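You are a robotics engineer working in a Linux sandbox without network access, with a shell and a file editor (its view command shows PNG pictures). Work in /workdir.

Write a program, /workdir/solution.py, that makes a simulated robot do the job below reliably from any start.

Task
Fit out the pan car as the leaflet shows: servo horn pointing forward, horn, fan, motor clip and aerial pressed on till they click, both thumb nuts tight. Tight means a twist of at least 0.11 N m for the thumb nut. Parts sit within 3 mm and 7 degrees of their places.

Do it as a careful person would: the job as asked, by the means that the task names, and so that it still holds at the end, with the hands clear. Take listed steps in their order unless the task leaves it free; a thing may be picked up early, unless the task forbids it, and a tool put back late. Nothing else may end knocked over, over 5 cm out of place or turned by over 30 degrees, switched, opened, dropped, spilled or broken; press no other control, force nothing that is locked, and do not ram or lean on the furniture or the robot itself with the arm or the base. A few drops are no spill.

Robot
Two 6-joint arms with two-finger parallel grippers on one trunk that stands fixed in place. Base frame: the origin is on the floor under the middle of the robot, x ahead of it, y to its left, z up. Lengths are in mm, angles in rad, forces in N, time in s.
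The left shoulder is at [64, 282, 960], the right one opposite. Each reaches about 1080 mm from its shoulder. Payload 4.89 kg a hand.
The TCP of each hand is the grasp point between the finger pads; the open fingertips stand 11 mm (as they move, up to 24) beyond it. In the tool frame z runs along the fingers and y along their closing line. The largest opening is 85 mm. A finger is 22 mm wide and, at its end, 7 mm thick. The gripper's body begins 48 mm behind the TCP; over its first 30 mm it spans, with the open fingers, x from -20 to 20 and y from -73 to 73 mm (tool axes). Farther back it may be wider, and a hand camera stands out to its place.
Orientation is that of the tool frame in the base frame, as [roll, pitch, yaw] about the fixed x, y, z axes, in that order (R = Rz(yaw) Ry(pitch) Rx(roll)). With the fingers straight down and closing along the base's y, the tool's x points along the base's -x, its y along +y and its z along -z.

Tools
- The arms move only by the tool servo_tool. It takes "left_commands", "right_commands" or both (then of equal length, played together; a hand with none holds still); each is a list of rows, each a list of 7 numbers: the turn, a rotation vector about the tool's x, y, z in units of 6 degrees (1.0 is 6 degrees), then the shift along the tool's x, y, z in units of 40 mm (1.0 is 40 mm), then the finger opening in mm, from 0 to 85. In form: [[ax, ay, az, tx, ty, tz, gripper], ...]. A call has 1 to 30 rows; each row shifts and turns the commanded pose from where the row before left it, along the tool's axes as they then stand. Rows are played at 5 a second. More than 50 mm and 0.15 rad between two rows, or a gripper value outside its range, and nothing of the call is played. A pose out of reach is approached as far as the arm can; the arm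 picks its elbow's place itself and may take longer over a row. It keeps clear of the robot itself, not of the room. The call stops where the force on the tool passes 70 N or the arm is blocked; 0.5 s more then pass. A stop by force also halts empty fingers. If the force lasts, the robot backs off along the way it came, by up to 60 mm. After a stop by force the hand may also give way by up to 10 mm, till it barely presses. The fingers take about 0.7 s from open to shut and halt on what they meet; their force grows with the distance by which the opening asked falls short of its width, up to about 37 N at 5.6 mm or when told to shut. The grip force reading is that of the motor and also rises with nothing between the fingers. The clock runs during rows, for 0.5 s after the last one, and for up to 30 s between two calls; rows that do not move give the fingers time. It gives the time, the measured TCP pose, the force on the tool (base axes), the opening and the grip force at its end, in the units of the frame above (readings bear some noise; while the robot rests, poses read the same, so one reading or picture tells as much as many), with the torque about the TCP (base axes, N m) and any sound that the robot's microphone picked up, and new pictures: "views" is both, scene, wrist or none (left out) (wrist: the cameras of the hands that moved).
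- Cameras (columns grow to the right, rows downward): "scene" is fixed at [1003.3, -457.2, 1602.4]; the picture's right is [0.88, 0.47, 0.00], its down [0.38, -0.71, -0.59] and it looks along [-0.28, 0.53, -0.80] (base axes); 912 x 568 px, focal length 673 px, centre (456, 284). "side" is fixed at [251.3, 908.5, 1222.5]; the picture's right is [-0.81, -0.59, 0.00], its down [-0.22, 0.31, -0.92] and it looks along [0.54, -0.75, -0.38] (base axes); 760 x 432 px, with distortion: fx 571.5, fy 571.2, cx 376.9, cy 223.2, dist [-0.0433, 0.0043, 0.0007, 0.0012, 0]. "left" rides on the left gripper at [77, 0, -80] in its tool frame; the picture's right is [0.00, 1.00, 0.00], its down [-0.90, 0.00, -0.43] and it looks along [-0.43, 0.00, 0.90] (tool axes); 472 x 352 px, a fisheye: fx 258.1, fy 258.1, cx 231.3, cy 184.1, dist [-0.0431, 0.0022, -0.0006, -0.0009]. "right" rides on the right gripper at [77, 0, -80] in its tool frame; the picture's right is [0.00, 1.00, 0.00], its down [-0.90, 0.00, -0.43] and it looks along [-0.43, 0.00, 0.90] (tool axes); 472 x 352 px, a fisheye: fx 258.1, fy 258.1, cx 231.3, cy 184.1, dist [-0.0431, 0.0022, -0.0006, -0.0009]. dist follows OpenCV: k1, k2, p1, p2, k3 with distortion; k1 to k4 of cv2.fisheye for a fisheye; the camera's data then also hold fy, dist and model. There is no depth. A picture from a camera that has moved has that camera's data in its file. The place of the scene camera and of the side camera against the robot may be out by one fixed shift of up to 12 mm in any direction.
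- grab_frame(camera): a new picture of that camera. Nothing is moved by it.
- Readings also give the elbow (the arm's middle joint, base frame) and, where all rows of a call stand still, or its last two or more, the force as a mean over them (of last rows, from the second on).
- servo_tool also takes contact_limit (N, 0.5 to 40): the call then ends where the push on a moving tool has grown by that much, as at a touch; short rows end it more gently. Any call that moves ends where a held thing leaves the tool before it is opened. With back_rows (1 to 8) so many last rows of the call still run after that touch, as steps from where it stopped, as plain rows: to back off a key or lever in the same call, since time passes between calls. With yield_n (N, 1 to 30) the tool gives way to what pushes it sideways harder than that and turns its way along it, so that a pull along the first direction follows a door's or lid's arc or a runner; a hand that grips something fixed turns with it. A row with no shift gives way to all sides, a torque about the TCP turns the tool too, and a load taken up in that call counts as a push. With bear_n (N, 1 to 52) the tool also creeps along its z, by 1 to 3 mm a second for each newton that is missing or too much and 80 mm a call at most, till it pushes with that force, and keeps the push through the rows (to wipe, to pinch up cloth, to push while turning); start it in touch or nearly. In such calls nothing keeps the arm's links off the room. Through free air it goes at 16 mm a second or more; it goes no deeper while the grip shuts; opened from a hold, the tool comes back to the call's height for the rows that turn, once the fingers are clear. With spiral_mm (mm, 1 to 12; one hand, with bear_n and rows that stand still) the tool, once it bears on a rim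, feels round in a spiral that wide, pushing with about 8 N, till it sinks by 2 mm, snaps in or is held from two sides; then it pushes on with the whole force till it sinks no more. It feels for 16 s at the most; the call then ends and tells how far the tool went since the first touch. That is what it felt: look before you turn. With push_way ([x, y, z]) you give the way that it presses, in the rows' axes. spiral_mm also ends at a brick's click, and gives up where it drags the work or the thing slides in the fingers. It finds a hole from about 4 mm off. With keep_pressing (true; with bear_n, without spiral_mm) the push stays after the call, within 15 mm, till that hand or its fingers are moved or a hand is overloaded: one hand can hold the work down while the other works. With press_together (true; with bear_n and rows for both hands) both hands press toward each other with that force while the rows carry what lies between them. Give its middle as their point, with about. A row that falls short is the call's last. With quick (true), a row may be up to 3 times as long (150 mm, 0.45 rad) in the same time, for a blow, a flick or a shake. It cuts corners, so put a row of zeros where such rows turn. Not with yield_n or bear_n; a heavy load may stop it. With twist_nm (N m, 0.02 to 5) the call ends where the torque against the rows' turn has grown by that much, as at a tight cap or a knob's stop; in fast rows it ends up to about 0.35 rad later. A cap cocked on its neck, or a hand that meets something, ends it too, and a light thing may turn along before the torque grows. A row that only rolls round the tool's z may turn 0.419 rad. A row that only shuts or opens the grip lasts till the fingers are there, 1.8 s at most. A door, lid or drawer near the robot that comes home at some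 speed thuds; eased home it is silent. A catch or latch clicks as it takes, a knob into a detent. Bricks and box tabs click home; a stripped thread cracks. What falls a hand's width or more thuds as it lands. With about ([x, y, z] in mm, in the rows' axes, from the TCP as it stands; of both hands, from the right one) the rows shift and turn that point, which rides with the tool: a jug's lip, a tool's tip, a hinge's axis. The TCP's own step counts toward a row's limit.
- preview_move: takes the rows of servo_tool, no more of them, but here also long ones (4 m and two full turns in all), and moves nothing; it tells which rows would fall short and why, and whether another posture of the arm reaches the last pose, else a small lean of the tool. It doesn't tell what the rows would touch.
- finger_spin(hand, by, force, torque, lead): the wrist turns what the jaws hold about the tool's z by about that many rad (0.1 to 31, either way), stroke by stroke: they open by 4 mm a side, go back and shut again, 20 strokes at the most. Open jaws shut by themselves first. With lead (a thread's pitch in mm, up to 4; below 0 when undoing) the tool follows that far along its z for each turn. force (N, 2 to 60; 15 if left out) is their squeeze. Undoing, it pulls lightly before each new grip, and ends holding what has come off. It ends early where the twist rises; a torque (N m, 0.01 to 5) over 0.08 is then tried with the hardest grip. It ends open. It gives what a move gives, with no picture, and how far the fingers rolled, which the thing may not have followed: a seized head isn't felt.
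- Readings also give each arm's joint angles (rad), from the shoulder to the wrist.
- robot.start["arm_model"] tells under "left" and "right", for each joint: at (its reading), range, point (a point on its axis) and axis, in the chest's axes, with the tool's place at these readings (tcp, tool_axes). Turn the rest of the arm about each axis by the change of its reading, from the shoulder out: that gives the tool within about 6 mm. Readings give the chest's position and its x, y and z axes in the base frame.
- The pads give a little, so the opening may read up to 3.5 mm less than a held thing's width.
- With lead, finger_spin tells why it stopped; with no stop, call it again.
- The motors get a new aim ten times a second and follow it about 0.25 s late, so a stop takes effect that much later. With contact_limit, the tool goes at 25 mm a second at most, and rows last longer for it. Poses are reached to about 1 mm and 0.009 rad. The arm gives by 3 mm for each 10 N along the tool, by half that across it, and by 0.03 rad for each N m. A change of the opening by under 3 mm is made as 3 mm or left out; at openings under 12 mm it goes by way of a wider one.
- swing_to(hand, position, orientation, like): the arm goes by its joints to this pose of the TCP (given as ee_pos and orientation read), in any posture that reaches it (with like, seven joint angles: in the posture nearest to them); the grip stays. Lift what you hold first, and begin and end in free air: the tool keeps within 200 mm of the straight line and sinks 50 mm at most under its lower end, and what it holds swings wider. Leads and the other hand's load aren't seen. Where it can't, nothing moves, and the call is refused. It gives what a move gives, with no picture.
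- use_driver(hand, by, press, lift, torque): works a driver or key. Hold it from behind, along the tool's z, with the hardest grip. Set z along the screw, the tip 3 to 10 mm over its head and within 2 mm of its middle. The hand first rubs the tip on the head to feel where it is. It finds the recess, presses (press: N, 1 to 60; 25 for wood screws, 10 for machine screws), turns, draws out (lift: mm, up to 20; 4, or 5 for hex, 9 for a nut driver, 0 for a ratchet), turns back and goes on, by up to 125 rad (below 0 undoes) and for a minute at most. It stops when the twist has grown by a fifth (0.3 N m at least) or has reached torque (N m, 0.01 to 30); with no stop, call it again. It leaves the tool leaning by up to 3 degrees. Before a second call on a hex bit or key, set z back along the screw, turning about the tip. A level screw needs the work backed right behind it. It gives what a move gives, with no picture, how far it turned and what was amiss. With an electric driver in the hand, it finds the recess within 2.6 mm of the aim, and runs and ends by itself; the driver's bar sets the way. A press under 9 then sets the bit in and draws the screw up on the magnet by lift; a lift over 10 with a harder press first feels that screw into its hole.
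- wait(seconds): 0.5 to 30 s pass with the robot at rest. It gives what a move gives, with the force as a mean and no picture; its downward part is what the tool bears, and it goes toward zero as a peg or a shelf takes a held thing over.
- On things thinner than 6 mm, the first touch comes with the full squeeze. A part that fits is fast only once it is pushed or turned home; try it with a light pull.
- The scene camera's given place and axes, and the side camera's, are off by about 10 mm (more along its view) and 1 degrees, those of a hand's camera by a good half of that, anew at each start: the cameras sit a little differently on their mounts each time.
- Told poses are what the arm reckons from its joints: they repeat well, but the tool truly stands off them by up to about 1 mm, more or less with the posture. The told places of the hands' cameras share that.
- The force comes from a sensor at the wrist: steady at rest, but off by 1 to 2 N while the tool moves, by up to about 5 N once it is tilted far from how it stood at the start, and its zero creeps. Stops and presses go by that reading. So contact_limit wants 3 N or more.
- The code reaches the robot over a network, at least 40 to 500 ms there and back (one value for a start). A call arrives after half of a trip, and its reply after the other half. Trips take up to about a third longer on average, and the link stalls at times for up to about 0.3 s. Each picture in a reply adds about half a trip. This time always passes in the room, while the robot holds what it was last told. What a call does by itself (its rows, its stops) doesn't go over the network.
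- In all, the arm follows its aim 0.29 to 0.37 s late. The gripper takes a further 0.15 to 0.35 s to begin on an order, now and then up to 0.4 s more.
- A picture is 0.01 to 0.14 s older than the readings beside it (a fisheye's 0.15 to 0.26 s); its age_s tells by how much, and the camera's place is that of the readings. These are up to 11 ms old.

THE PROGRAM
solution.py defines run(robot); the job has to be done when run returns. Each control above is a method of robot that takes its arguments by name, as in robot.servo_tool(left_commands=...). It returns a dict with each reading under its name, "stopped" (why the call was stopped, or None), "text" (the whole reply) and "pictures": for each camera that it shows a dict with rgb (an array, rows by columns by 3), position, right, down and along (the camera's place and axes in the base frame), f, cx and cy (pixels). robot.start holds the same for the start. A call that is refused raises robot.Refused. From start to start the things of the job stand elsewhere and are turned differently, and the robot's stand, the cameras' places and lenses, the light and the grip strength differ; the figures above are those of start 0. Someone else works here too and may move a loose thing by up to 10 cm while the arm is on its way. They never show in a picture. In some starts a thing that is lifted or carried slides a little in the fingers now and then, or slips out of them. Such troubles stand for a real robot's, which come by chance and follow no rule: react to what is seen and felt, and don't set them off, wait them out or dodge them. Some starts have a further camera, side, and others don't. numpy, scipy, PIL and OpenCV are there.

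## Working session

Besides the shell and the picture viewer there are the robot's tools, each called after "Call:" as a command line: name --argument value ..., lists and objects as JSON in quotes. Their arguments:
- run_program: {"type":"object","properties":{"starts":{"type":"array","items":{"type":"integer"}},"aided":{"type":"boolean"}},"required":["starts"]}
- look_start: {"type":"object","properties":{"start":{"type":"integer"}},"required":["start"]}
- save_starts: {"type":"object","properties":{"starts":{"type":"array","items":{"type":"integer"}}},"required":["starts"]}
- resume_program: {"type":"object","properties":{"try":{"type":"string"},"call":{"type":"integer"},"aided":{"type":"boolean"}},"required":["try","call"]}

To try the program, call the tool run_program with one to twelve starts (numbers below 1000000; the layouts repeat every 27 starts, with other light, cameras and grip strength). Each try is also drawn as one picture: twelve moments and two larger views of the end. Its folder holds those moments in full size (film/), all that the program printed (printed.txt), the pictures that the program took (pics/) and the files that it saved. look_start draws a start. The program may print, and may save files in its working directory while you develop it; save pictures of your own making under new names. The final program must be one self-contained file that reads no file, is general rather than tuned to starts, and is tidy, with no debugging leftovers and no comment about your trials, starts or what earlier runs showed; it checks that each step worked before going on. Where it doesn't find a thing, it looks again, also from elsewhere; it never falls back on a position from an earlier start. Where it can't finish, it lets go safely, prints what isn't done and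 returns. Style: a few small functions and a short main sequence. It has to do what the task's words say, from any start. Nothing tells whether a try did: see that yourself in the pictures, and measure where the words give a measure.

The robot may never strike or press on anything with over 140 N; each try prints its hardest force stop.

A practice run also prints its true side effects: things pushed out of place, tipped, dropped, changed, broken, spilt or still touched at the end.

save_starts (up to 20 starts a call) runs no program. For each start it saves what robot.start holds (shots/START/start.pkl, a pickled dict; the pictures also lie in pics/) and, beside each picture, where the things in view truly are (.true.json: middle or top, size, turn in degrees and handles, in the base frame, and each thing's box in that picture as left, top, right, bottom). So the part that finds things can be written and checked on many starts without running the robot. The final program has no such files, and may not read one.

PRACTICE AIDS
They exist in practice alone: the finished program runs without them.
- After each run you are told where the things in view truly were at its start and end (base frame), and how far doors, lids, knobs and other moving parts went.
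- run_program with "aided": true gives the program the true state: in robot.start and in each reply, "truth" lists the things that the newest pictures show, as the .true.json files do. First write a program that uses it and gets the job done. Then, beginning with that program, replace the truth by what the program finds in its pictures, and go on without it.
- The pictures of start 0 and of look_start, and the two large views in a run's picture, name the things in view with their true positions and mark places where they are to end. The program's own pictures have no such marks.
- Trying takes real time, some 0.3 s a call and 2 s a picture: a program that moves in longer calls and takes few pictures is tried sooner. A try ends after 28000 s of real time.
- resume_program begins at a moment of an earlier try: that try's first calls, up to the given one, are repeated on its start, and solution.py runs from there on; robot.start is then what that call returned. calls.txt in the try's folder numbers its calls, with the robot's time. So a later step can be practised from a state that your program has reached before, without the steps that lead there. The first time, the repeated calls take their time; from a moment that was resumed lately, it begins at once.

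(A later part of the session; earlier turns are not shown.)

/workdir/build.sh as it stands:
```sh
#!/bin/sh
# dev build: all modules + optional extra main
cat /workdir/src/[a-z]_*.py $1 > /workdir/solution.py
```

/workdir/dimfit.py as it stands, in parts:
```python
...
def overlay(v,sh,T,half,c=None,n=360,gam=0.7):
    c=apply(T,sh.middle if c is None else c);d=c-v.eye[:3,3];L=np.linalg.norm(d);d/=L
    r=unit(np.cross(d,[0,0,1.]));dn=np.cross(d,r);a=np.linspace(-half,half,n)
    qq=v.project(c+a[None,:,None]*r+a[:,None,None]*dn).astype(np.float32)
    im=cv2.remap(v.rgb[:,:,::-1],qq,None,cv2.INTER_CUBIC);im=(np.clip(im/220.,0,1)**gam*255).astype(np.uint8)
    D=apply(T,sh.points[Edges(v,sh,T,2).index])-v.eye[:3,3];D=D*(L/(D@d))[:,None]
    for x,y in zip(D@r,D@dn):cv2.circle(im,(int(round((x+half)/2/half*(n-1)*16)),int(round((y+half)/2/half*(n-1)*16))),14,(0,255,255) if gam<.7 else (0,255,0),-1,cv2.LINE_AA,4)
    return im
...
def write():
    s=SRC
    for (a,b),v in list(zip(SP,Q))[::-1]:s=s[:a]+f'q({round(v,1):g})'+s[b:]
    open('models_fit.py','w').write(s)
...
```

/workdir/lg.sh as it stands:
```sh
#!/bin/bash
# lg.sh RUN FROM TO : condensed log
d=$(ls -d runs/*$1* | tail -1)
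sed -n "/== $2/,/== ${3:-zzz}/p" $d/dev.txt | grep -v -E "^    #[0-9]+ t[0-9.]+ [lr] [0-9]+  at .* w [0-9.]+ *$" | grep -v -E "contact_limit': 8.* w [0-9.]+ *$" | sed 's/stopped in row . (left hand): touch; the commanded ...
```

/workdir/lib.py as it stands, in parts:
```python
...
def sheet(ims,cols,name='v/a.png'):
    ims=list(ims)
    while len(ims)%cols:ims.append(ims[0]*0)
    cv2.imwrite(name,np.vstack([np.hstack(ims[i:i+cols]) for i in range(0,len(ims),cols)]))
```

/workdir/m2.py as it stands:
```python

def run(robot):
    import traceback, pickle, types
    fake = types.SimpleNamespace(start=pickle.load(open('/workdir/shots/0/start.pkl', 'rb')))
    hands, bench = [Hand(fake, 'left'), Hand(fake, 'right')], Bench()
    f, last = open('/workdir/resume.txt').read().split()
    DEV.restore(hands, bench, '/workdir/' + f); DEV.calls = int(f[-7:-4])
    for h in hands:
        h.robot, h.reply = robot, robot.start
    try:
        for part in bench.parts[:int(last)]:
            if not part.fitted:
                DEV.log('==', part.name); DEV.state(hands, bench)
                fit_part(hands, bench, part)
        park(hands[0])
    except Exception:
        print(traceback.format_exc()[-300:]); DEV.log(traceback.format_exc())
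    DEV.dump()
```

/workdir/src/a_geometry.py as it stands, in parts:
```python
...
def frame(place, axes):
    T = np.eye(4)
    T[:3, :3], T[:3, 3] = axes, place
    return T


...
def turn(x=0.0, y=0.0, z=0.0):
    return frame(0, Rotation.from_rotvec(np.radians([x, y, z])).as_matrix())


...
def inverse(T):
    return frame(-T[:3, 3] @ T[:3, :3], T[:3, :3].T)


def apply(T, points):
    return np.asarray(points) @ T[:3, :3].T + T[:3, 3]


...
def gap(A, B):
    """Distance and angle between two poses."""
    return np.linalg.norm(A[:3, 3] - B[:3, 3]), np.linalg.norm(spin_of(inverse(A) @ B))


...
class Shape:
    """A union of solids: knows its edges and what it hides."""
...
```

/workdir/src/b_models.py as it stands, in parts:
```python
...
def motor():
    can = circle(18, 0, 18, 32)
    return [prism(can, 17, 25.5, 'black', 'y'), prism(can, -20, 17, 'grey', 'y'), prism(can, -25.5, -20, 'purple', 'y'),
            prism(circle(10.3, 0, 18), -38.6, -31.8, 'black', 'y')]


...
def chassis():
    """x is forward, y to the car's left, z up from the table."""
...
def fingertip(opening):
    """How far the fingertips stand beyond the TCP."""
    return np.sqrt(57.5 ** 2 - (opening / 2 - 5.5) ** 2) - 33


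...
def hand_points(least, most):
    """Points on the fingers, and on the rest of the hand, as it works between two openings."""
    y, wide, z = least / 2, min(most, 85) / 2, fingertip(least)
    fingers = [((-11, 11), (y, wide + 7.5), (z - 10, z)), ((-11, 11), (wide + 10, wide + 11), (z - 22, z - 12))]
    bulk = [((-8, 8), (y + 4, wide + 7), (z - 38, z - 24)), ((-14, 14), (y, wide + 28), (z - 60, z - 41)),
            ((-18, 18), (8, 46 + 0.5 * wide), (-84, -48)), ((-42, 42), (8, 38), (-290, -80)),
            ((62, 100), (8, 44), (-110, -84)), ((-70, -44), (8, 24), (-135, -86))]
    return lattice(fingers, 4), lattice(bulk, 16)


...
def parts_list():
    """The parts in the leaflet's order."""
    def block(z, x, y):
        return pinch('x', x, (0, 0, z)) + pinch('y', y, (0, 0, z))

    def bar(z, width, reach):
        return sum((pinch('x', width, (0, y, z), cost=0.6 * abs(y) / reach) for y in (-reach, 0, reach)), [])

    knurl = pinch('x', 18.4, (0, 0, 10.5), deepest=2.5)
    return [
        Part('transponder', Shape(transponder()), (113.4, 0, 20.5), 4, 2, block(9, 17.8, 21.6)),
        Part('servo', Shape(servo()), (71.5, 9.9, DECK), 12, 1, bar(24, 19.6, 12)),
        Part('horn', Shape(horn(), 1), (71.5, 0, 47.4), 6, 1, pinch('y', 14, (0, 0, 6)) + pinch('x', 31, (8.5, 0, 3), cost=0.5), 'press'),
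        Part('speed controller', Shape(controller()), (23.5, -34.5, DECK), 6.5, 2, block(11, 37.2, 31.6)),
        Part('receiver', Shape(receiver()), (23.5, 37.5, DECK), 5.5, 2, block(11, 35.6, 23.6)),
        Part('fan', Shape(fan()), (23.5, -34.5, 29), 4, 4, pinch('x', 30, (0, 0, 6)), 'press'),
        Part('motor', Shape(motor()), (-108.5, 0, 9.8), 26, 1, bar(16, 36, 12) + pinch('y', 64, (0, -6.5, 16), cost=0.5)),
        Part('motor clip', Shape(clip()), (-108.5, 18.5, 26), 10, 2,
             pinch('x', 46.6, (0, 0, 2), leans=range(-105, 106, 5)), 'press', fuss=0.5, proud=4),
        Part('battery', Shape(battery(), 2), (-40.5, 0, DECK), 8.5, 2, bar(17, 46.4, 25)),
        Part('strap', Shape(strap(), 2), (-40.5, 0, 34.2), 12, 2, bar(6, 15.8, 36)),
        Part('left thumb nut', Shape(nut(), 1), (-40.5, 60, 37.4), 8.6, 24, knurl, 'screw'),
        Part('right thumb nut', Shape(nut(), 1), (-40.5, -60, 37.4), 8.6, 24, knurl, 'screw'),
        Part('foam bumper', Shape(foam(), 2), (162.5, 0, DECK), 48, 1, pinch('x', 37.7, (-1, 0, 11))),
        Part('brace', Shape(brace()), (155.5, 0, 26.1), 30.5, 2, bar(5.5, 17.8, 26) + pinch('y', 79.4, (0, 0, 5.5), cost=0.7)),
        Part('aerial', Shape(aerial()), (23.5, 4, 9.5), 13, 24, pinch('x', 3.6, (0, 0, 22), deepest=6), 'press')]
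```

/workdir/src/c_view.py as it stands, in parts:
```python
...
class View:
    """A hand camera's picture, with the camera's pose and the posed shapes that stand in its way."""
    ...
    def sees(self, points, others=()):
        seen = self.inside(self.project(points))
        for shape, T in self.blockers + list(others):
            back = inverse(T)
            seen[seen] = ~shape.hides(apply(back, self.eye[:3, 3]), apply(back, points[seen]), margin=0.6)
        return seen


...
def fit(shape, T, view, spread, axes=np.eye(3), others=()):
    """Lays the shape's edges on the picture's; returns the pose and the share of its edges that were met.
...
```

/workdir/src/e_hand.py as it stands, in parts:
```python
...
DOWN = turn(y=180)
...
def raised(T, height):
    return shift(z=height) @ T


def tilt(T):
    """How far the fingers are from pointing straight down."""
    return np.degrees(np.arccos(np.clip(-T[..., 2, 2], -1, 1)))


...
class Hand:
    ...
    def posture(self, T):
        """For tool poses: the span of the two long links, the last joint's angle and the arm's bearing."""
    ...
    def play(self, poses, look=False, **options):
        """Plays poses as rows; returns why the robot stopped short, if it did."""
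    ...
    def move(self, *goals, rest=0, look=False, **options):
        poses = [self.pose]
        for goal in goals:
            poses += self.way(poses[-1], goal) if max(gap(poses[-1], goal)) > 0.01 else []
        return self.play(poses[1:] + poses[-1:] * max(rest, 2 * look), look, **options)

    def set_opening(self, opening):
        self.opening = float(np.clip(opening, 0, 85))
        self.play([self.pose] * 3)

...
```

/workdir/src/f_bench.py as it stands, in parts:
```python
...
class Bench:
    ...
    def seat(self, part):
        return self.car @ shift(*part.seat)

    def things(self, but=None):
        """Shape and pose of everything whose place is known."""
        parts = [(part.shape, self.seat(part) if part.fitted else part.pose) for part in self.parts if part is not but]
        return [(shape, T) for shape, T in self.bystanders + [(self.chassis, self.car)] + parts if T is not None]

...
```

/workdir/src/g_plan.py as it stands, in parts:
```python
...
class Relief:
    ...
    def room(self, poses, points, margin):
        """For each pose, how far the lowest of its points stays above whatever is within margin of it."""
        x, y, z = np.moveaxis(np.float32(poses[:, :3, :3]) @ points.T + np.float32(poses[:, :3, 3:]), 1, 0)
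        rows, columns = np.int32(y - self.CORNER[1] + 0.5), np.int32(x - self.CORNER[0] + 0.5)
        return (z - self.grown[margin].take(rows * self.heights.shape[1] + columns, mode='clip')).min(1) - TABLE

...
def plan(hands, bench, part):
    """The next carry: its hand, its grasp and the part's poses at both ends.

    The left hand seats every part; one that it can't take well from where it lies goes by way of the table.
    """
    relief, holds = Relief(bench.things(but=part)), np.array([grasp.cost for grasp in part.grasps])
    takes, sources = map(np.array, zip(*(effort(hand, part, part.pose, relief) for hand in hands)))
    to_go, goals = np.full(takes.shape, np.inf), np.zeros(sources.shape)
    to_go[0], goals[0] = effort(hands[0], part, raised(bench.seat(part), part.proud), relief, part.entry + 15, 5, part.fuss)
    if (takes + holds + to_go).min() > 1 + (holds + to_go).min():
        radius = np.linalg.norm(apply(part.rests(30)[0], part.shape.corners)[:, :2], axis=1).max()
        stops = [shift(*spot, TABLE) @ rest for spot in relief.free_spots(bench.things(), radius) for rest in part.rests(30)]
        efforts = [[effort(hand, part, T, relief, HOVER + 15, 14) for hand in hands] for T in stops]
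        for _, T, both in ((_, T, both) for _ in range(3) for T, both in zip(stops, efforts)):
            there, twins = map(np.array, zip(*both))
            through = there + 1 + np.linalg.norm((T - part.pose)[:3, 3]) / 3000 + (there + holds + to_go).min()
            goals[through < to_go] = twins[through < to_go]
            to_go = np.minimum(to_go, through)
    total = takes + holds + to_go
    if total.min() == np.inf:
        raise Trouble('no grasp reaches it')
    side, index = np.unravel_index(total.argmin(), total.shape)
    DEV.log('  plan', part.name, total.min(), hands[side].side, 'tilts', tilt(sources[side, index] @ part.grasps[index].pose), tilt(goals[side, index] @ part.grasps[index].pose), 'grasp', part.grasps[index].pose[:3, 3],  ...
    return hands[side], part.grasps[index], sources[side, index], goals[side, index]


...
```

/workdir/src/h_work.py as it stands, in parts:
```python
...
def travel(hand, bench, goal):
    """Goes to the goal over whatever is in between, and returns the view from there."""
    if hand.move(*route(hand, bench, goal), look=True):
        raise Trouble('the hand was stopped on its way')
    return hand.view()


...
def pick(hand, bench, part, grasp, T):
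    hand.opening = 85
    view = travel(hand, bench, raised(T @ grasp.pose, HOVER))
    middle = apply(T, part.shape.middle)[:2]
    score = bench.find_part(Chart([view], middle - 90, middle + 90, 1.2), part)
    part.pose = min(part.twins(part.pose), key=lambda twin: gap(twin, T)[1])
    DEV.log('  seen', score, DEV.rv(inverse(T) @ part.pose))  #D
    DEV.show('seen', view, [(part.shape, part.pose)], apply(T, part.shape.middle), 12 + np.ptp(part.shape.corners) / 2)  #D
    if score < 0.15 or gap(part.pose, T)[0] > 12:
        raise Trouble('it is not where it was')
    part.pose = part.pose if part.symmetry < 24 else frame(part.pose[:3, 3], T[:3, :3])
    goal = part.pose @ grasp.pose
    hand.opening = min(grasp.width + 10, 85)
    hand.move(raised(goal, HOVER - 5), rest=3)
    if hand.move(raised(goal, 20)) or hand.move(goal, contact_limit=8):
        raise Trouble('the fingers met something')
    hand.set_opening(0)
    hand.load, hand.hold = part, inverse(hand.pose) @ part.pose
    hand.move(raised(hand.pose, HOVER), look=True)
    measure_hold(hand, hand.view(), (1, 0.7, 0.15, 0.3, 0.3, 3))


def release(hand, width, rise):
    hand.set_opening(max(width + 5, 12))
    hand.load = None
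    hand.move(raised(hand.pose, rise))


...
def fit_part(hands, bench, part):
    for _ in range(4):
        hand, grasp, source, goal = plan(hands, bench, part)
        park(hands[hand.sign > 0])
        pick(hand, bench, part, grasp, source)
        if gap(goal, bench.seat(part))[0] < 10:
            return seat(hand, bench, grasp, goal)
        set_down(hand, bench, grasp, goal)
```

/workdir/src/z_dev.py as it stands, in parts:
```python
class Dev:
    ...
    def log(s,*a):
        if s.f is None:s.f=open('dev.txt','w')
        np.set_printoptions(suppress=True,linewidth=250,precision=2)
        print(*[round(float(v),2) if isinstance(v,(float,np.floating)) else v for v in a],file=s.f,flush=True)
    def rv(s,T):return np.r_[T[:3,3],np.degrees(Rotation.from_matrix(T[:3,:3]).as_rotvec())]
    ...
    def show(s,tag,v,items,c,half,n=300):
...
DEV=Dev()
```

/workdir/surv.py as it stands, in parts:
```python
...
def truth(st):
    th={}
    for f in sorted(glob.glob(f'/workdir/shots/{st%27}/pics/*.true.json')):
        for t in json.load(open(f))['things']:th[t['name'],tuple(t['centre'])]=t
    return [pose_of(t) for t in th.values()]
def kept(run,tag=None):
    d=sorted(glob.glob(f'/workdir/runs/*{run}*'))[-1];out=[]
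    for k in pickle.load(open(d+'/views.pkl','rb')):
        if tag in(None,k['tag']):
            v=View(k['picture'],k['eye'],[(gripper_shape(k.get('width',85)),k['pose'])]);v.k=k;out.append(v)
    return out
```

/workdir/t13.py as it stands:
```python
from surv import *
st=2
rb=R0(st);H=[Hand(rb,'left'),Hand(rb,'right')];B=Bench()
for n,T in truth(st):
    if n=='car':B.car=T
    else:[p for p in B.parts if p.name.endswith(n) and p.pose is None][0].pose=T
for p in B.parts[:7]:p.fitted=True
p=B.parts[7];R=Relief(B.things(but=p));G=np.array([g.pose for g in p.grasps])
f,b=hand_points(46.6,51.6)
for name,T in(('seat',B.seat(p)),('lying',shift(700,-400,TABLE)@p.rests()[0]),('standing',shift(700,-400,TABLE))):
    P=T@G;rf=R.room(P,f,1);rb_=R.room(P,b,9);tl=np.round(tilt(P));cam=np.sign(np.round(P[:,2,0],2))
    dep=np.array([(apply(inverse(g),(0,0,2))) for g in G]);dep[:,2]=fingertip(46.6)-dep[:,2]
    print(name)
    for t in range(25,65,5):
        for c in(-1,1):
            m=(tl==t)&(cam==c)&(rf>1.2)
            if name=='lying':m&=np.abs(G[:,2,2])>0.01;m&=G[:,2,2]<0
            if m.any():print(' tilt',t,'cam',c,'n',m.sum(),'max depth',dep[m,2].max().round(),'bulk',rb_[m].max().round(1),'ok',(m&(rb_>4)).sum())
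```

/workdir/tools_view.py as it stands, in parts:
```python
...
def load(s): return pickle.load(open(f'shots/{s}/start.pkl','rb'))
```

Call:
resume_program --try "runs/011_start22" --call 90

```text
start 22: the program ran to its end; ended at 313 s after 25 calls; force stops 0; side effects: none; picture: runs/012_start22/film.png
truly, at the start (base frame, mm): pan car chassis middle [848.0, 129.0, 769.0], turned -94.0 degrees; steering servo middle [833.0, 377.0, 761.0], turned 6.0 degrees; radio receiver middle [694.0, 164.0, 748.0], turned 151.0 degrees; speed controller middle [696.0, 70.0, 752.0], turned 170.0 degrees; lap transponder middle [885.0, 352.0, 747.0], turned 158.0 degrees; short race battery middle [690.0, -161.0, 752.0], turned -93.0 degrees; battery strap middle [888.0, -195.0, 745.0], turned -83.0 degrees; foam bumper middle [655.0, 342.0, 749.0], turned 60.0 degrees; bumper brace middle [839.0, 459.0, 744.0], turned 80.0 degrees; brushless motor middle [826.0, -261.0, 758.0], turned 65.0 degrees; servo horn middle [932.0, 392.0, 745.0], turned 37.0 degrees; cooling fan middle [687.0, 245.0, 745.0], turned -93.0 degrees; motor clip middle [713.0, -93.0, 747.0], turned 75.0 degrees; aerial mast middle [791.0, 417.0, 782.0], turned -60.0 degrees; thumb nut middle [898.0, -115.0, 746.0], turned -112.0 degrees; thumb nut middle [648.0, -279.0, 746.0], turned 154.0 degrees
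truly, at the end (base frame, mm): pan car chassis middle [849.0, 129.0, 769.0], turned -94.0 degrees; steering servo middle [843.0, 201.0, 770.0], turned -94.0 degrees; radio receiver middle [813.0, 155.0, 757.0], turned 87.0 degrees; speed controller middle [885.0, 150.0, 761.0], turned -94.0 degrees; lap transponder middle [856.0, 243.0, 767.0], turned 86.0 degrees; short race battery middle [690.0, -161.0, 752.0], turned -93.0 degrees; battery strap middle [888.0, -195.0, 745.0], turned -83.0 degrees; foam bumper middle [655.0, 342.0, 749.0], turned 60.0 degrees; bumper brace middle [839.0, 459.0, 744.0], turned 80.0 degrees; brushless motor middle [848.0, 20.0, 769.0], turned -94.0 degrees; servo horn middle [854.0, 209.0, 792.0], turned -94.0 degrees; cooling fan middle [885.0, 150.0, 774.0], turned -93.0 degrees; motor clip middle [713.0, -93.0, 747.0], turned 75.0 degrees; aerial mast middle [791.0, 417.0, 782.0], turned -60.0 degrees; thumb nut middle [898.0, -115.0, 746.0], turned -112.0 degrees; thumb nut middle [648.0, -279.0, 746.0], turned 154.0 degrees
^^^^^^^^^^^^^^^^^^^
  File "solution.py", line 1032, in fit_part
    hand, grasp, source, goal = plan(hands, bench, part)
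                                ~~~~^^^^^^^^^^^^^^^^^^^^
  File "solution.py", line 882, in plan
    raise Trouble('no grasp reaches it')
<run_path>.Trouble: no grasp reaches it
```

```bash
cd /workdir && ls runs | tail -2 && W=700 ./lg.sh start22 motor
```

```text
011_start22
012_start22
== motor
 plan motor 1.41 right tilts 0.0 0.0 grasp [-0. -0. 26.12] to [645.67 -47.73 740. ]
 find motor [0.7] [0.46] [ 831.57 -264.13 740. 0. -0. -115.65]
 seen 0.46 [ 0.39 0.92 -0. 0. -0. -0.28]
 hold 0.25 [0.02 0.61 0.23] [-0.01 0.33 -0.54]
 hold 0.26 [ 1.06 -0.08 -0.02] [-0. -0.24 0.16]
 #100 t274.0 r 2 {'contact_limit': 4} at [646.7 -47.5 766.4] err [-0.1 0.2 2.1] F [-0.8 0.4 -1. ] w 35.7 STOP stopped in row 2 (right hand): touch; the commanded pose now lies on the row's line, as far along as the tool got
 plan motor 0.21 left tilts 0.0 0.17 grasp [ 0. 0. 26.12] to [841.72 20.42 748.81]
 find motor [0.61 0.55 0.51 0.48 0.47] [0.5 0.21 0.17 0.16 0.19] [648.27 -48.92 740. -0. 0. -60.38]
 seen 0.5 [ 2.33 1.65 -0. -0. 0. -0.38]
 hold 0.48 [-0.53 0.01 0.01] [-0. 0.54 -0.12]
 hold 0.38 [ 0.14 0.02 -0.02] [-0. 0.16 0.14]
 car 0.31 [ 0.4 0.28 0.76 -0.01 -0.21 0.21]
 #112 t307.8 l 3 {'contact_limit': 5} at [841.4 20.7 776.8] err [ 0.2 -0. 7.5] F [-0.1 -0.4 -0.8] w 35.3 STOP 
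 seated [ 0. 0. 1.51 0. 0. -0. ]
 car 0.31 [-0.5 0.32 -0.11 0.07 -0. -0.09]
 CHECK motor 0.41 [-0.24 -1.35 -0.02 -1.15 0.36 -0.02]
== motor clip
Traceback (most recent call last):
 File "solution.py", line 1092, in run
 fit_part(hands, bench, part)
 ~~~~~~~~^^^^^^^^^^^^^^^^^^^^
 File "solution.py", line 1032, in fit_part
 hand, grasp, source, goal = plan(hands, bench, part)
 ~~~~^^^^^^^^^^^^^^^^^^^^
 File "solution.py", line 882, in plan
 raise Trouble('no grasp reaches it')
<run_path>.Trouble: no grasp reaches it
```

```bash
cd /workdir && export OMP_NUM_THREADS=1 && cat > t15.py <<'EOF'
from surv import *
P={p.name:p for p in parts_list()};CAR=Shape(chassis(),2)
v=kept('012_start22','check')[-1];car=v.k['poses'][1];c=apply(car,(-108.5,10,28))
ims=[overlay(v,[],c,50,500)]
T=[T for n,T in truth(22) if n=='motor clip'][0]
for v in kept('012_start22','seen')+kept('012_start22','hold'):
    if v.sees(apply(T,P['motor clip'].shape.corners)).all() and len(ims)<3:ims.append(overlay(v,[],apply(T,(0,0,12)),35,500))
F=pickle.load(open('parts22.pkl','rb'));print(type(F),len(F),F[0].keys() if hasattr(F[0],'keys') else '')
F=pickle.load(open('car0.pkl','rb'));car0=[T for n,T in truth(0) if n=='car'][0];c=apply(car0,(-108.5,0,22))
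VV=[View(f['picture'] if 'picture' in f else f,frame(f['C2'],np.array(f['A2']))) for f in F] if 0 else []
print(F[0].keys())
sheet(ims,3)
EOF
python3 t15.py; sed -n 1,25p dimfit.py
```

```text
<class 'tuple'> 2 
import re,sys,pickle,json
exec(open('src/a_geometry.py').read());exec(open('src/c_view.py').read())
np.set_printoptions(suppress=True,linewidth=200,precision=2)
SRC=open('models_q.py').read()
Q=[];SP=[]
def _sub(m):Q.append(float(m.group(1)));SP.append(m.span());return f'Q[{len(Q)-1}]'
code=re.sub(r'q\((-?[\d.]+)\)',_sub,SRC);Q=np.array(Q);exec(code)
F0=pickle.load(open('parts0_left.pkl','rb'))[0]+pickle.load(open('parts0_right.pkl','rb'))[0]+pickle.load(open('car0.pkl','rb'))[0]
F22=pickle.load(open('parts22.pkl','rb'))[0]
FING=Shape([prism(oblong(22,16,0,s*57),-100,-26) for s in(-1,1)]+[prism(oblong(12,5,0,s*46.5),-100,12) for s in(-1,1)]+[prism(oblong(22,50),-100,-45)],0)
def mk(f):return View(f['cam'],frame(f['C2'],f['A2']),[(FING,frame(f['p'],f['R']))])
def sets(F,tag,x,y,yaw,pre=np.eye(4)):return [[mk(f) for f in F if f['tag']==tag],shift(x,y,740)@turn(z=yaw)@pre]
JOBS=dict(
 transponder=lambda:[sets(F22,'lap transponder',885,352,158),sets(F0,'lap transponder',977,362,-42)],
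 servo=lambda:[sets(F0,'steering servo',689,465,180)],horn=lambda:[sets(F22,'servo horn',932,392,37+180,shift(-8.5))],
 controller=lambda:[sets(F0,'speed controller',670,22,169)],receiver=lambda:[sets(F0,'radio receiver',666,105,16)],
 fan=lambda:[sets(F0,'cooling fan',805,-136,-153)],motor=lambda:[sets(F0,'brushless motor',742,-211,-38+180,shift(0,7))],
 clip=lambda:[sets(F0,'motor clip',631,219,76,shift(0,12.5,7)@turn(x=90))],
 battery=lambda:[sets(F22,'short race battery',690,-161,-93),sets(F0,'short race battery',892,-10,-89)],
 strap=lambda:[sets(F0,'battery strap',865,-122,172)],nut=lambda:[sets(F0,'thumb nut',912,-200,0)],
 foam=lambda:[sets(F22,'foam bumper',655,342,240),sets(F0,'foam bumper',950,497,103)],brace=lambda:[sets(F0,'bumper brace',824,545,153)],
 aerial=lambda:[sets(F0,'aerial mast',704,525,0)],car=lambda:[sets(F0,'car',845,216,90),sets(F22,'car',848,129,86)])
def corners(fn):return np.concatenate([r.reshape(-1,3) for r,_ in fn()])
def overlay(v,sh,T,half,c=None,n=360,gam=0.7):
    c=apply(T,sh.middle if c is None else c);d=c-v.eye[:3,3];L=np.linalg.norm(d);d/=LTraceback (most recent call last):
  File "/workdir/t15.py", line 11, in <module>
    print(F[0].keys())
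          ^^^^^^^^^
AttributeError: 'list' object has no attribute 'keys'
```

View /workdir/v/a.png

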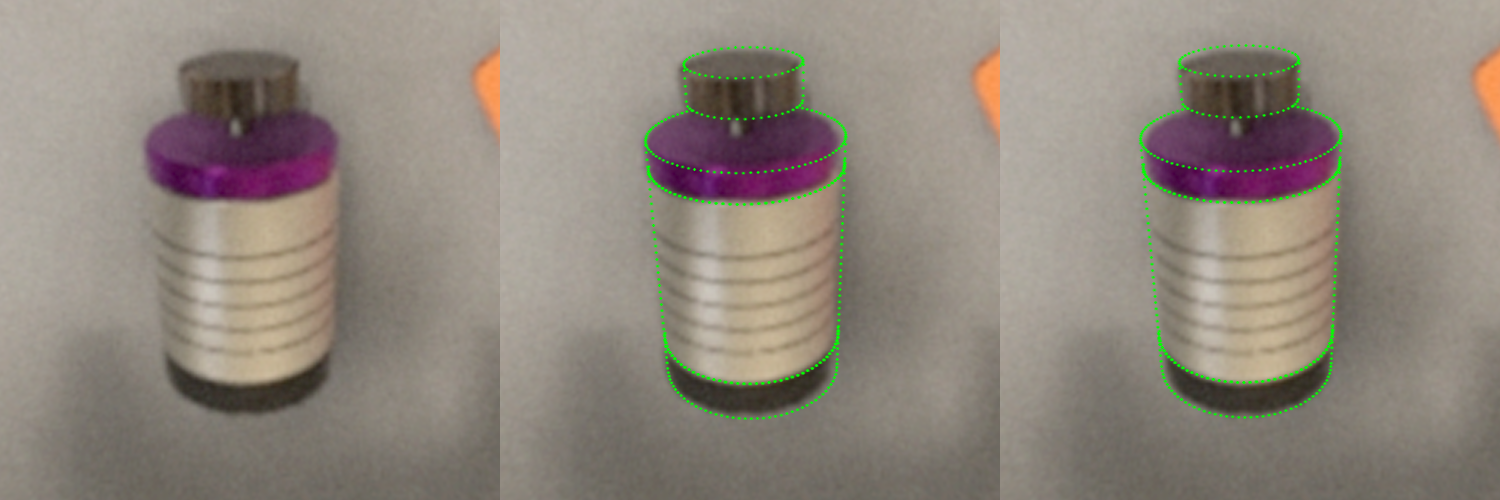

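```bash
cd /workdir && export OMP_NUM_THREADS=1 && cat > t15.py <<'EOF'
from surv import *
P={p.name:p for p in parts_list()};CAR=Shape(chassis(),2);N=380
v=kept('012_start22','check')[-1];car=v.k['poses'][1];c=apply(car,(-108.5,10,28))
ims=[overlay(v,[],c,45,N)]
mk=lambda f:View(f['cam'],frame(f['C2'],f['A2']))
F=[mk(f) for f in pickle.load(open('parts0_left.pkl','rb'))[0] if f['tag']=='motor clip']
T=[T for n,T in truth(0) if n=='motor clip'][0];c=apply(T,(0,0,12))
F.sort(key=lambda v:np.linalg.norm(v.eye[:3,3]-c))
ims+=[overlay(v,[],c,32,N) for v in F[:3]]
F=[mk(f) for f in pickle.load(open('car0.pkl','rb'))[0]];c=apply([T for n,T in truth(0) if n=='car'][0],(-108.5,5,22))
F=[v for v in F if v.sees(c[None])[0]];F.sort(key=lambda v:np.linalg.norm(v.eye[:3,3]-c))
ims+=[overlay(v,[],c,42,N) for v in F[:8:2]]
sheet(ims,4)
EOF
python3 t15.py; python3 - <<'EOF'
import json
for t in json.load(open('/workdir/shots/0/pics/000_scene.true.json'))['things']:print(t['name'],t['size'],t['foot_top_z'],end='; ')
EOF
```

```text
pan car chassis [347.0, 196.0, 58.0] [740.0, 798.0]; steering servo [20.0, 54.0, 43.0] [740.0, 783.0]; radio receiver [36.0, 24.0, 16.0] [740.0, 756.0]; speed controller [38.0, 32.0, 24.0] [740.0, 764.0]; lap transponder [18.0, 22.0, 14.0] [740.0, 754.0]; short race battery [47.0, 96.0, 25.0] [740.0, 765.0]; battery strap [16.0, 136.0, 10.0] [740.0, 750.0]; foam bumper [38.0, 132.0, 18.0] [740.0, 758.0]; bumper brace [18.0, 80.0, 9.0] [740.0, 749.0]; brushless motor [36.0, 64.0, 36.0] [740.0, 776.0]; servo horn [31.0, 14.0, 11.0] [740.0, 751.0]; cooling fan [30.0, 30.0, 10.0] [740.0, 750.0]; motor clip [47.0, 14.0, 25.0] [740.0, 754.0]; aerial mast [15.0, 15.0, 84.0] [740.0, 824.0]; thumb nut [19.0, 19.0, 13.0] [740.0, 753.0]; thumb nut [19.0, 19.0, 13.0] [740.0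, 753.0]; 
```

View /workdir/v/a.png

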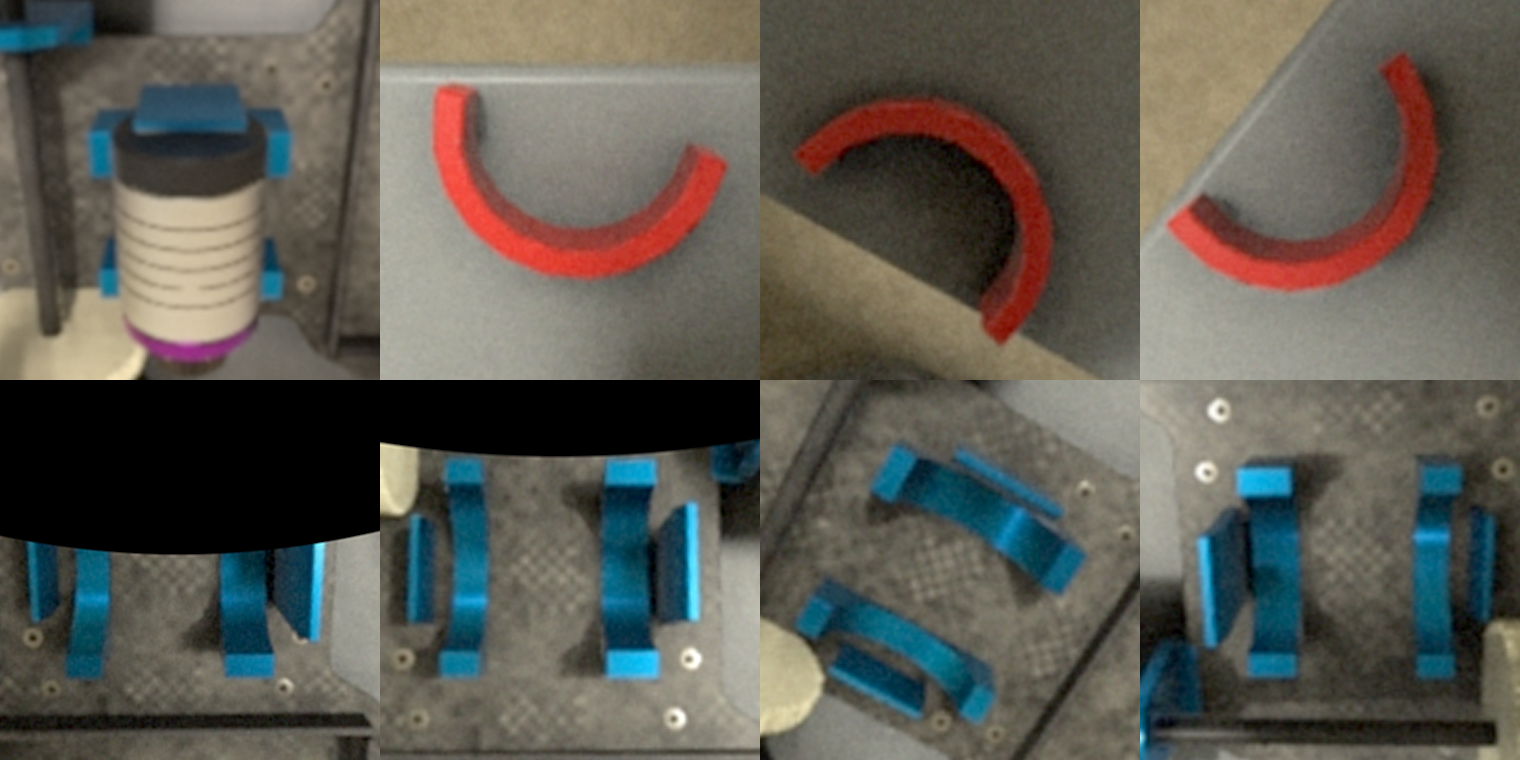

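```bash
cd /workdir && export OMP_NUM_THREADS=1 && sed -i "s/(-108.5, 0, 9.8), 26/(-108.5, 0, 10.8), 26/; s/(-108.5, 18.5, 26), 10/(-108.5, 18.5, 27), 10/" src/b_models.py && sed -i "s/can = circle(18, 0, 18, 32)/can = circle(17.6, 0, 17.7, 32)/; s/prism(circle(10.3, 0, 18), -38.6/prism(circle(10.3, 0, 17.7), -38.4/; s/bar(16, 36, 12)/bar(16, 35.4, 12)/" src/b_models.py && sed -i "s/p.rests()\[0\]/p.rests(30)[0]/; s/('seat',B.seat(p))/('seat',raised(B.seat(p),4))/; s/('standing',shift(700,-400,TABLE))/('standing',shift(700,-400,TABLE+4))/; s/range(25,65,5)/range(30,65,5)/" t13.py && python3 t13.py
```

```text
seat
lying
 tilt 30 cam -1 n 2 max depth 2.0 bulk 25.7 ok 2
 tilt 30 cam 1 n 2 max depth 2.0 bulk 25.7 ok 2
 tilt 35 cam -1 n 2 max depth 2.0 bulk 24.5 ok 2
 tilt 35 cam 1 n 2 max depth 2.0 bulk 24.5 ok 2
 tilt 40 cam -1 n 2 max depth 2.0 bulk 23.1 ok 2
 tilt 40 cam 1 n 2 max depth 3.0 bulk 23.1 ok 2
 tilt 45 cam -1 n 2 max depth 3.0 bulk 14.3 ok 2
 tilt 45 cam 1 n 2 max depth 2.0 bulk 21.6 ok 2
 tilt 50 cam -1 n 2 max depth 2.0 bulk 2.1 ok 0
 tilt 50 cam 1 n 2 max depth 2.0 bulk 20.1 ok 2
 tilt 55 cam -1 n 2 max depth 2.0 bulk -10.2 ok 0
 tilt 55 cam 1 n 2 max depth 2.0 bulk 15.6 ok 2
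 tilt 60 cam -1 n 2 max depth 2.0 bulk -22.3 ok 0
 tilt 60 cam 1 n 2 max depth 2.0 bulk 4.7 ok 1
standing
 tilt 30 cam -1 n 4 max depth 2.0 bulk 24.9 ok 4
 tilt 30 cam 1 n 4 max depth 2.0 bulk 24.9 ok 4
 tilt 35 cam -1 n 2 max depth 1.0 bulk 23.7 ok 2
 tilt 35 cam 1 n 2 max depth 1.0 bulk 23.7 ok 2
 tilt 40 cam -1 n 2 max depth 1.0 bulk 22.3 ok 2
 tilt 40 cam 1 n 2 max depth 1.0 bulk 22.3 ok 2
 tilt 45 cam -1 n 2 max depth 1.0 bulk 13.5 ok 2
 tilt 45 cam 1 n 2 max depth 1.0 bulk 20.8 ok 2
 tilt 50 cam -1 n 2 max depth 1.0 bulk 1.3 ok 0
 tilt 50 cam 1 n 2 max depth 1.0 bulk 19.3 ok 2
 tilt 55 cam -1 n 2 max depth 1.0 bulk -11.0 ok 0
 tilt 55 cam 1 n 2 max depth 1.0 bulk 14.8 ok 2
```

```bash
cd /workdir && export OMP_NUM_THREADS=1 && sed -i "s/for name,T in(.*/for name,T in(('seat5',raised(B.seat(p),5)),('seat6',raised(B.seat(p),6.5))):/" t13.py && sed -i "s/print(' tilt',t/print(' tilt',t,'y',np.sign((inverse(T)@P[m\&(rb_>4)])[:,1,2]).astype(int)/" t13.py && python3 t13.py
```

```text
seat5
seat6
```

```bash
cd /workdir && export OMP_NUM_THREADS=1 && cat >> t13.py <<'EOF'
P=raised(B.seat(p),6.5)@G;rf=R.room(P,f,1);i=np.flatnonzero(np.round(tilt(P))==50);j=i[rf[i].argmax()];print(rf[j])
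q=apply(P[j],f);h=R.grown[1][np.int32(q[:,1]+700.5),np.int32(q[:,0]-400+.5)];k=(q[:,2]-740-h).argmin();print(apply(inverse(B.car),q[k]),h[k],f[k])
for p in B.parts[:8]:print(p.name,p.fitted,end=';')
EOF
python3 t13.py
```

```text
seat5
seat6
0.026977539
[-141.8    16.05   31.03] 31 [11.   33.3  21.68]
transponder True;servo True;horn True;speed controller True;receiver True;fan True;motor True;motor clip False;
```

```bash
cd /workdir && export OMP_NUM_THREADS=1 && sed -i "s/(y, wide + 7.5)/(y, wide + 7)/; s/fuss=0.5, proud=4/fuss=0.5, proud=6.5/" src/b_models.py && sed -i "s/part.entry + 15, 5, part.fuss/part.entry + 15, 4, part.fuss/" src/g_plan.py && sed -i "s/hand_points(46.6,51.6)/hand_points(46.6,50.6)/" t13.py && python3 t13.py | head -32 && python3 - <<'EOF'
s=open('/workdir/src/h_work.py').read()
s=s.replace("max(width + 5, 12)","max(width + 4, 12)")
s=s.replace('''    hand.opening = 85
    hand.move(raised(hand.pose, 35), look=True)
''','''    if part.proud:
        top = raised(bench.car @ twin, part.shape.high[2] + fingertip(0))
        goal = min((top @ turn(z=yaw) @ DOWN for yaw in (90, 270)), key=lambda T: abs(hand.posture(T)[1]))
        hand.move(raised(hand.pose, 35))
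        hand.opening = 85
        view = travel(hand, bench, raised(goal, 30))
        T, met = fit(part.shape, bench.car @ twin, view, (1.5, 1.5, 1.5, 3, 3, 3), others=bench.things(but=part))
        DEV.log('  loose', part.name, met, DEV.rv(inverse(bench.car @ twin) @ T))  #D
        DEV.show('loose', view, [(part.shape, T)] + bench.things(but=part)[3:], apply(T, part.shape.middle), 15 + np.ptp(part.shape.corners) / 2)  #D
        hand.set_opening(0)
        hand.move(raised(goal, 8))
        hand.move(raised(goal, -4), contact_limit=5)
        DEV.log('  touch', DEV.rv(inverse(goal) @ hand.pose))  #D
        for force in (15, 30, 45):
            hand.play([hand.pose] * 8, bear_n=force)
            if 'snap' in hand.reply['text']:
                break
        hand.move(raised(goal, 10))
    hand.opening = 85
    hand.move(raised(hand.pose, 35), look=True)
''')
s=s.replace("if gap(goal, bench.seat(part))[0] < 10:","if gap(goal, bench.seat(part))[0] < 15:")
open('/workdir/src/h_work.py','w').write(s)
EOF
ls runs/012_start22/state*; tail -1 runs/012_start22/calls.txt; head -2 runs/012_start22/calls.txt
```

```text
seat5
 tilt 30 y [ 1  1  1  1  1 -1 -1 -1] cam -1 n 10 max depth 2.0 bulk 21.9 ok 8
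 tilt 30 y [-1 -1 -1  1  1  1  1  1] cam 1 n 10 max depth 2.0 bulk 21.9 ok 8
 tilt 35 y [ 1  1  1  1 -1 -1] cam -1 n 8 max depth 2.0 bulk 16.2 ok 6
 tilt 35 y [-1 -1  1  1  1  1] cam 1 n 8 max depth 2.0 bulk 16.2 ok 6
 tilt 40 y [ 1  1  1 -1 -1] cam -1 n 6 max depth 2.0 bulk 13.5 ok 5
 tilt 40 y [-1 -1  1  1  1] cam 1 n 6 max depth 2.0 bulk 13.5 ok 5
 tilt 45 y [-1 -1] cam -1 n 4 max depth 2.0 bulk 7.3 ok 2
 tilt 45 y [-1 -1  1  1] cam 1 n 4 max depth 3.0 bulk 8.2 ok 4
 tilt 50 y [] cam -1 n 4 max depth 3.0 bulk 2.4 ok 0
 tilt 50 y [] cam 1 n 4 max depth 2.0 bulk -2.4 ok 0
 tilt 55 y [] cam -1 n 4 max depth 2.0 bulk -5.6 ok 0
 tilt 55 y [] cam 1 n 4 max depth 2.0 bulk -2.6 ok 0
 tilt 60 y [] cam -1 n 4 max depth 2.0 bulk -8.9 ok 0
 tilt 60 y [] cam 1 n 4 max depth 2.0 bulk -8.9 ok 0
seat6
 tilt 30 y [ 1  1  1  1  1  1  1  1 -1 -1 -1 -1 -1 -1 -1] cam -1 n 16 max depth 4.0 bulk 23.4 ok 15
 tilt 30 y [-1 -1 -1 -1 -1 -1 -1  1  1  1  1  1  1  1  1] cam 1 n 16 max depth 4.0 bulk 23.4 ok 15
 tilt 35 y [ 1  1  1  1  1  1 -1 -1 -1 -1 -1] cam -1 n 12 max depth 4.0 bulk 19.7 ok 11
 tilt 35 y [-1 -1 -1 -1 -1  1  1  1  1  1  1] cam 1 n 12 max depth 4.0 bulk 19.7 ok 11
 tilt 40 y [ 1  1  1  1 -1 -1 -1] cam -1 n 10 max depth 4.0 bulk 15.0 ok 7
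 tilt 40 y [-1 -1 -1  1  1  1  1] cam 1 n 10 max depth 4.0 bulk 15.0 ok 7
 tilt 45 y [ 1  1 -1 -1 -1] cam -1 n 8 max depth 4.0 bulk 8.8 ok 5
 tilt 45 y [-1 -1 -1  1  1  1  1] cam 1 n 8 max depth 4.0 bulk 9.7 ok 7
 tilt 50 y [] cam -1 n 6 max depth 4.0 bulk 3.9 ok 0
 tilt 50 y [] cam 1 n 6 max depth 4.0 bulk 3.3 ok 0
 tilt 55 y [] cam -1 n 6 max depth 4.0 bulk -4.1 ok 0
 tilt 55 y [] cam 1 n 6 max depth 4.0 bulk -1.1 ok 0
 tilt 60 y [] cam -1 n 6 max depth 4.0 bulk -7.4 ok 0
 tilt 60 y [] cam 1 n 6 max depth 4.0 bulk -7.4 ok 0
4.0269775
[-131.8    16.05   31.03] 27 [11.   23.3  21.68]
runs/012_start22/state090.pkl
runs/012_start22/state115.pkl
115 312.7 s servo_tool
1 2.6 s servo_tool
2 4.8 s servo_tool
```

```bash
cd /workdir && echo "runs/012_start22/state115.pkl 15" > resume.txt && ./build.sh m2.py
```

```text
(no output)
```

Call:
resume_program --try "runs/012_start22" --call 115

```text
start 22: the program ran to its end; ended at 563 s after 95 calls; force stops 0; side effects: none; picture: runs/013_start22/film.png
truly, at the start (base frame, mm): pan car chassis middle [848.0, 129.0, 769.0], turned -94.0 degrees; steering servo middle [833.0, 377.0, 761.0], turned 6.0 degrees; radio receiver middle [694.0, 164.0, 748.0], turned 151.0 degrees; speed controller middle [696.0, 70.0, 752.0], turned 170.0 degrees; lap transponder middle [885.0, 352.0, 747.0], turned 158.0 degrees; short race battery middle [690.0, -161.0, 752.0], turned -93.0 degrees; battery strap middle [888.0, -195.0, 745.0], turned -83.0 degrees; foam bumper middle [655.0, 342.0, 749.0], turned 60.0 degrees; bumper brace middle [839.0, 459.0, 744.0], turned 80.0 degrees; brushless motor middle [826.0, -261.0, 758.0], turned 65.0 degrees; servo horn middle [932.0, 392.0, 745.0], turned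 37.0 degrees; cooling fan middle [687.0, 245.0, 745.0], turned -93.0 degrees; motor clip middle [713.0, -93.0, 747.0], turned 75.0 degrees; aerial mast middle [791.0, 417.0, 782.0], turned -60.0 degrees; thumb nut middle [898.0, -115.0, 746.0], turned -112.0 degrees; thumb nut middle [648.0, -279.0, 746.0], turned 154.0 degrees
truly, at the end (base frame, mm): pan car chassis middle [853.0, 128.0, 769.0], turned -94.0 degrees; steering servo middle [848.0, 201.0, 770.0], turned -94.0 degrees; radio receiver middle [817.0, 155.0, 757.0], turned 86.0 degrees; speed controller middle [889.0, 150.0, 761.0], turned -94.0 degrees; lap transponder middle [861.0, 242.0, 767.0], turned 86.0 degrees; short race battery middle [850.0, 87.0, 762.0], turned -94.0 degrees; battery strap middle [850.0, 88.0, 780.0], turned -94.0 degrees; foam bumper middle [655.0, 342.0, 749.0], turned 60.0 degrees; bumper brace middle [839.0, 459.0, 744.0], turned 80.0 degrees; brushless motor middle [852.0, 19.0, 769.0], turned -94.0 degrees; servo horn middle [858.0, 208.0, 792.0], turned -95.0 degrees; cooling fan middle [889.0, 150.0, 774.0], turned -93.0 degrees; motor clip middle [827.0, 21.0, 780.0], turned 90.0 degrees; aerial mast middle [791.0, 417.0, 782.0], turned -60.0 degrees; thumb nut middle [685.0, 37.0, 750.0], turned -161.0 degrees; thumb nut middle [910.0, 84.0, 789.0], turned 24.0 degrees
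h, part)
    ~~~~~~~~^^^^^^^^^^^^^^^^^^^^
  File "solution.py", line 1052, in fit_part
    pick(hand, bench, part, grasp, source)
    ~~~~^^^^^^^^^^^^^^^^^^^^^^^^^^^^^^^^^^
  File "solution.py", line 953, in pick
    raise Trouble('it is not where it was')
<run_path>.Trouble: it is not where it was
```

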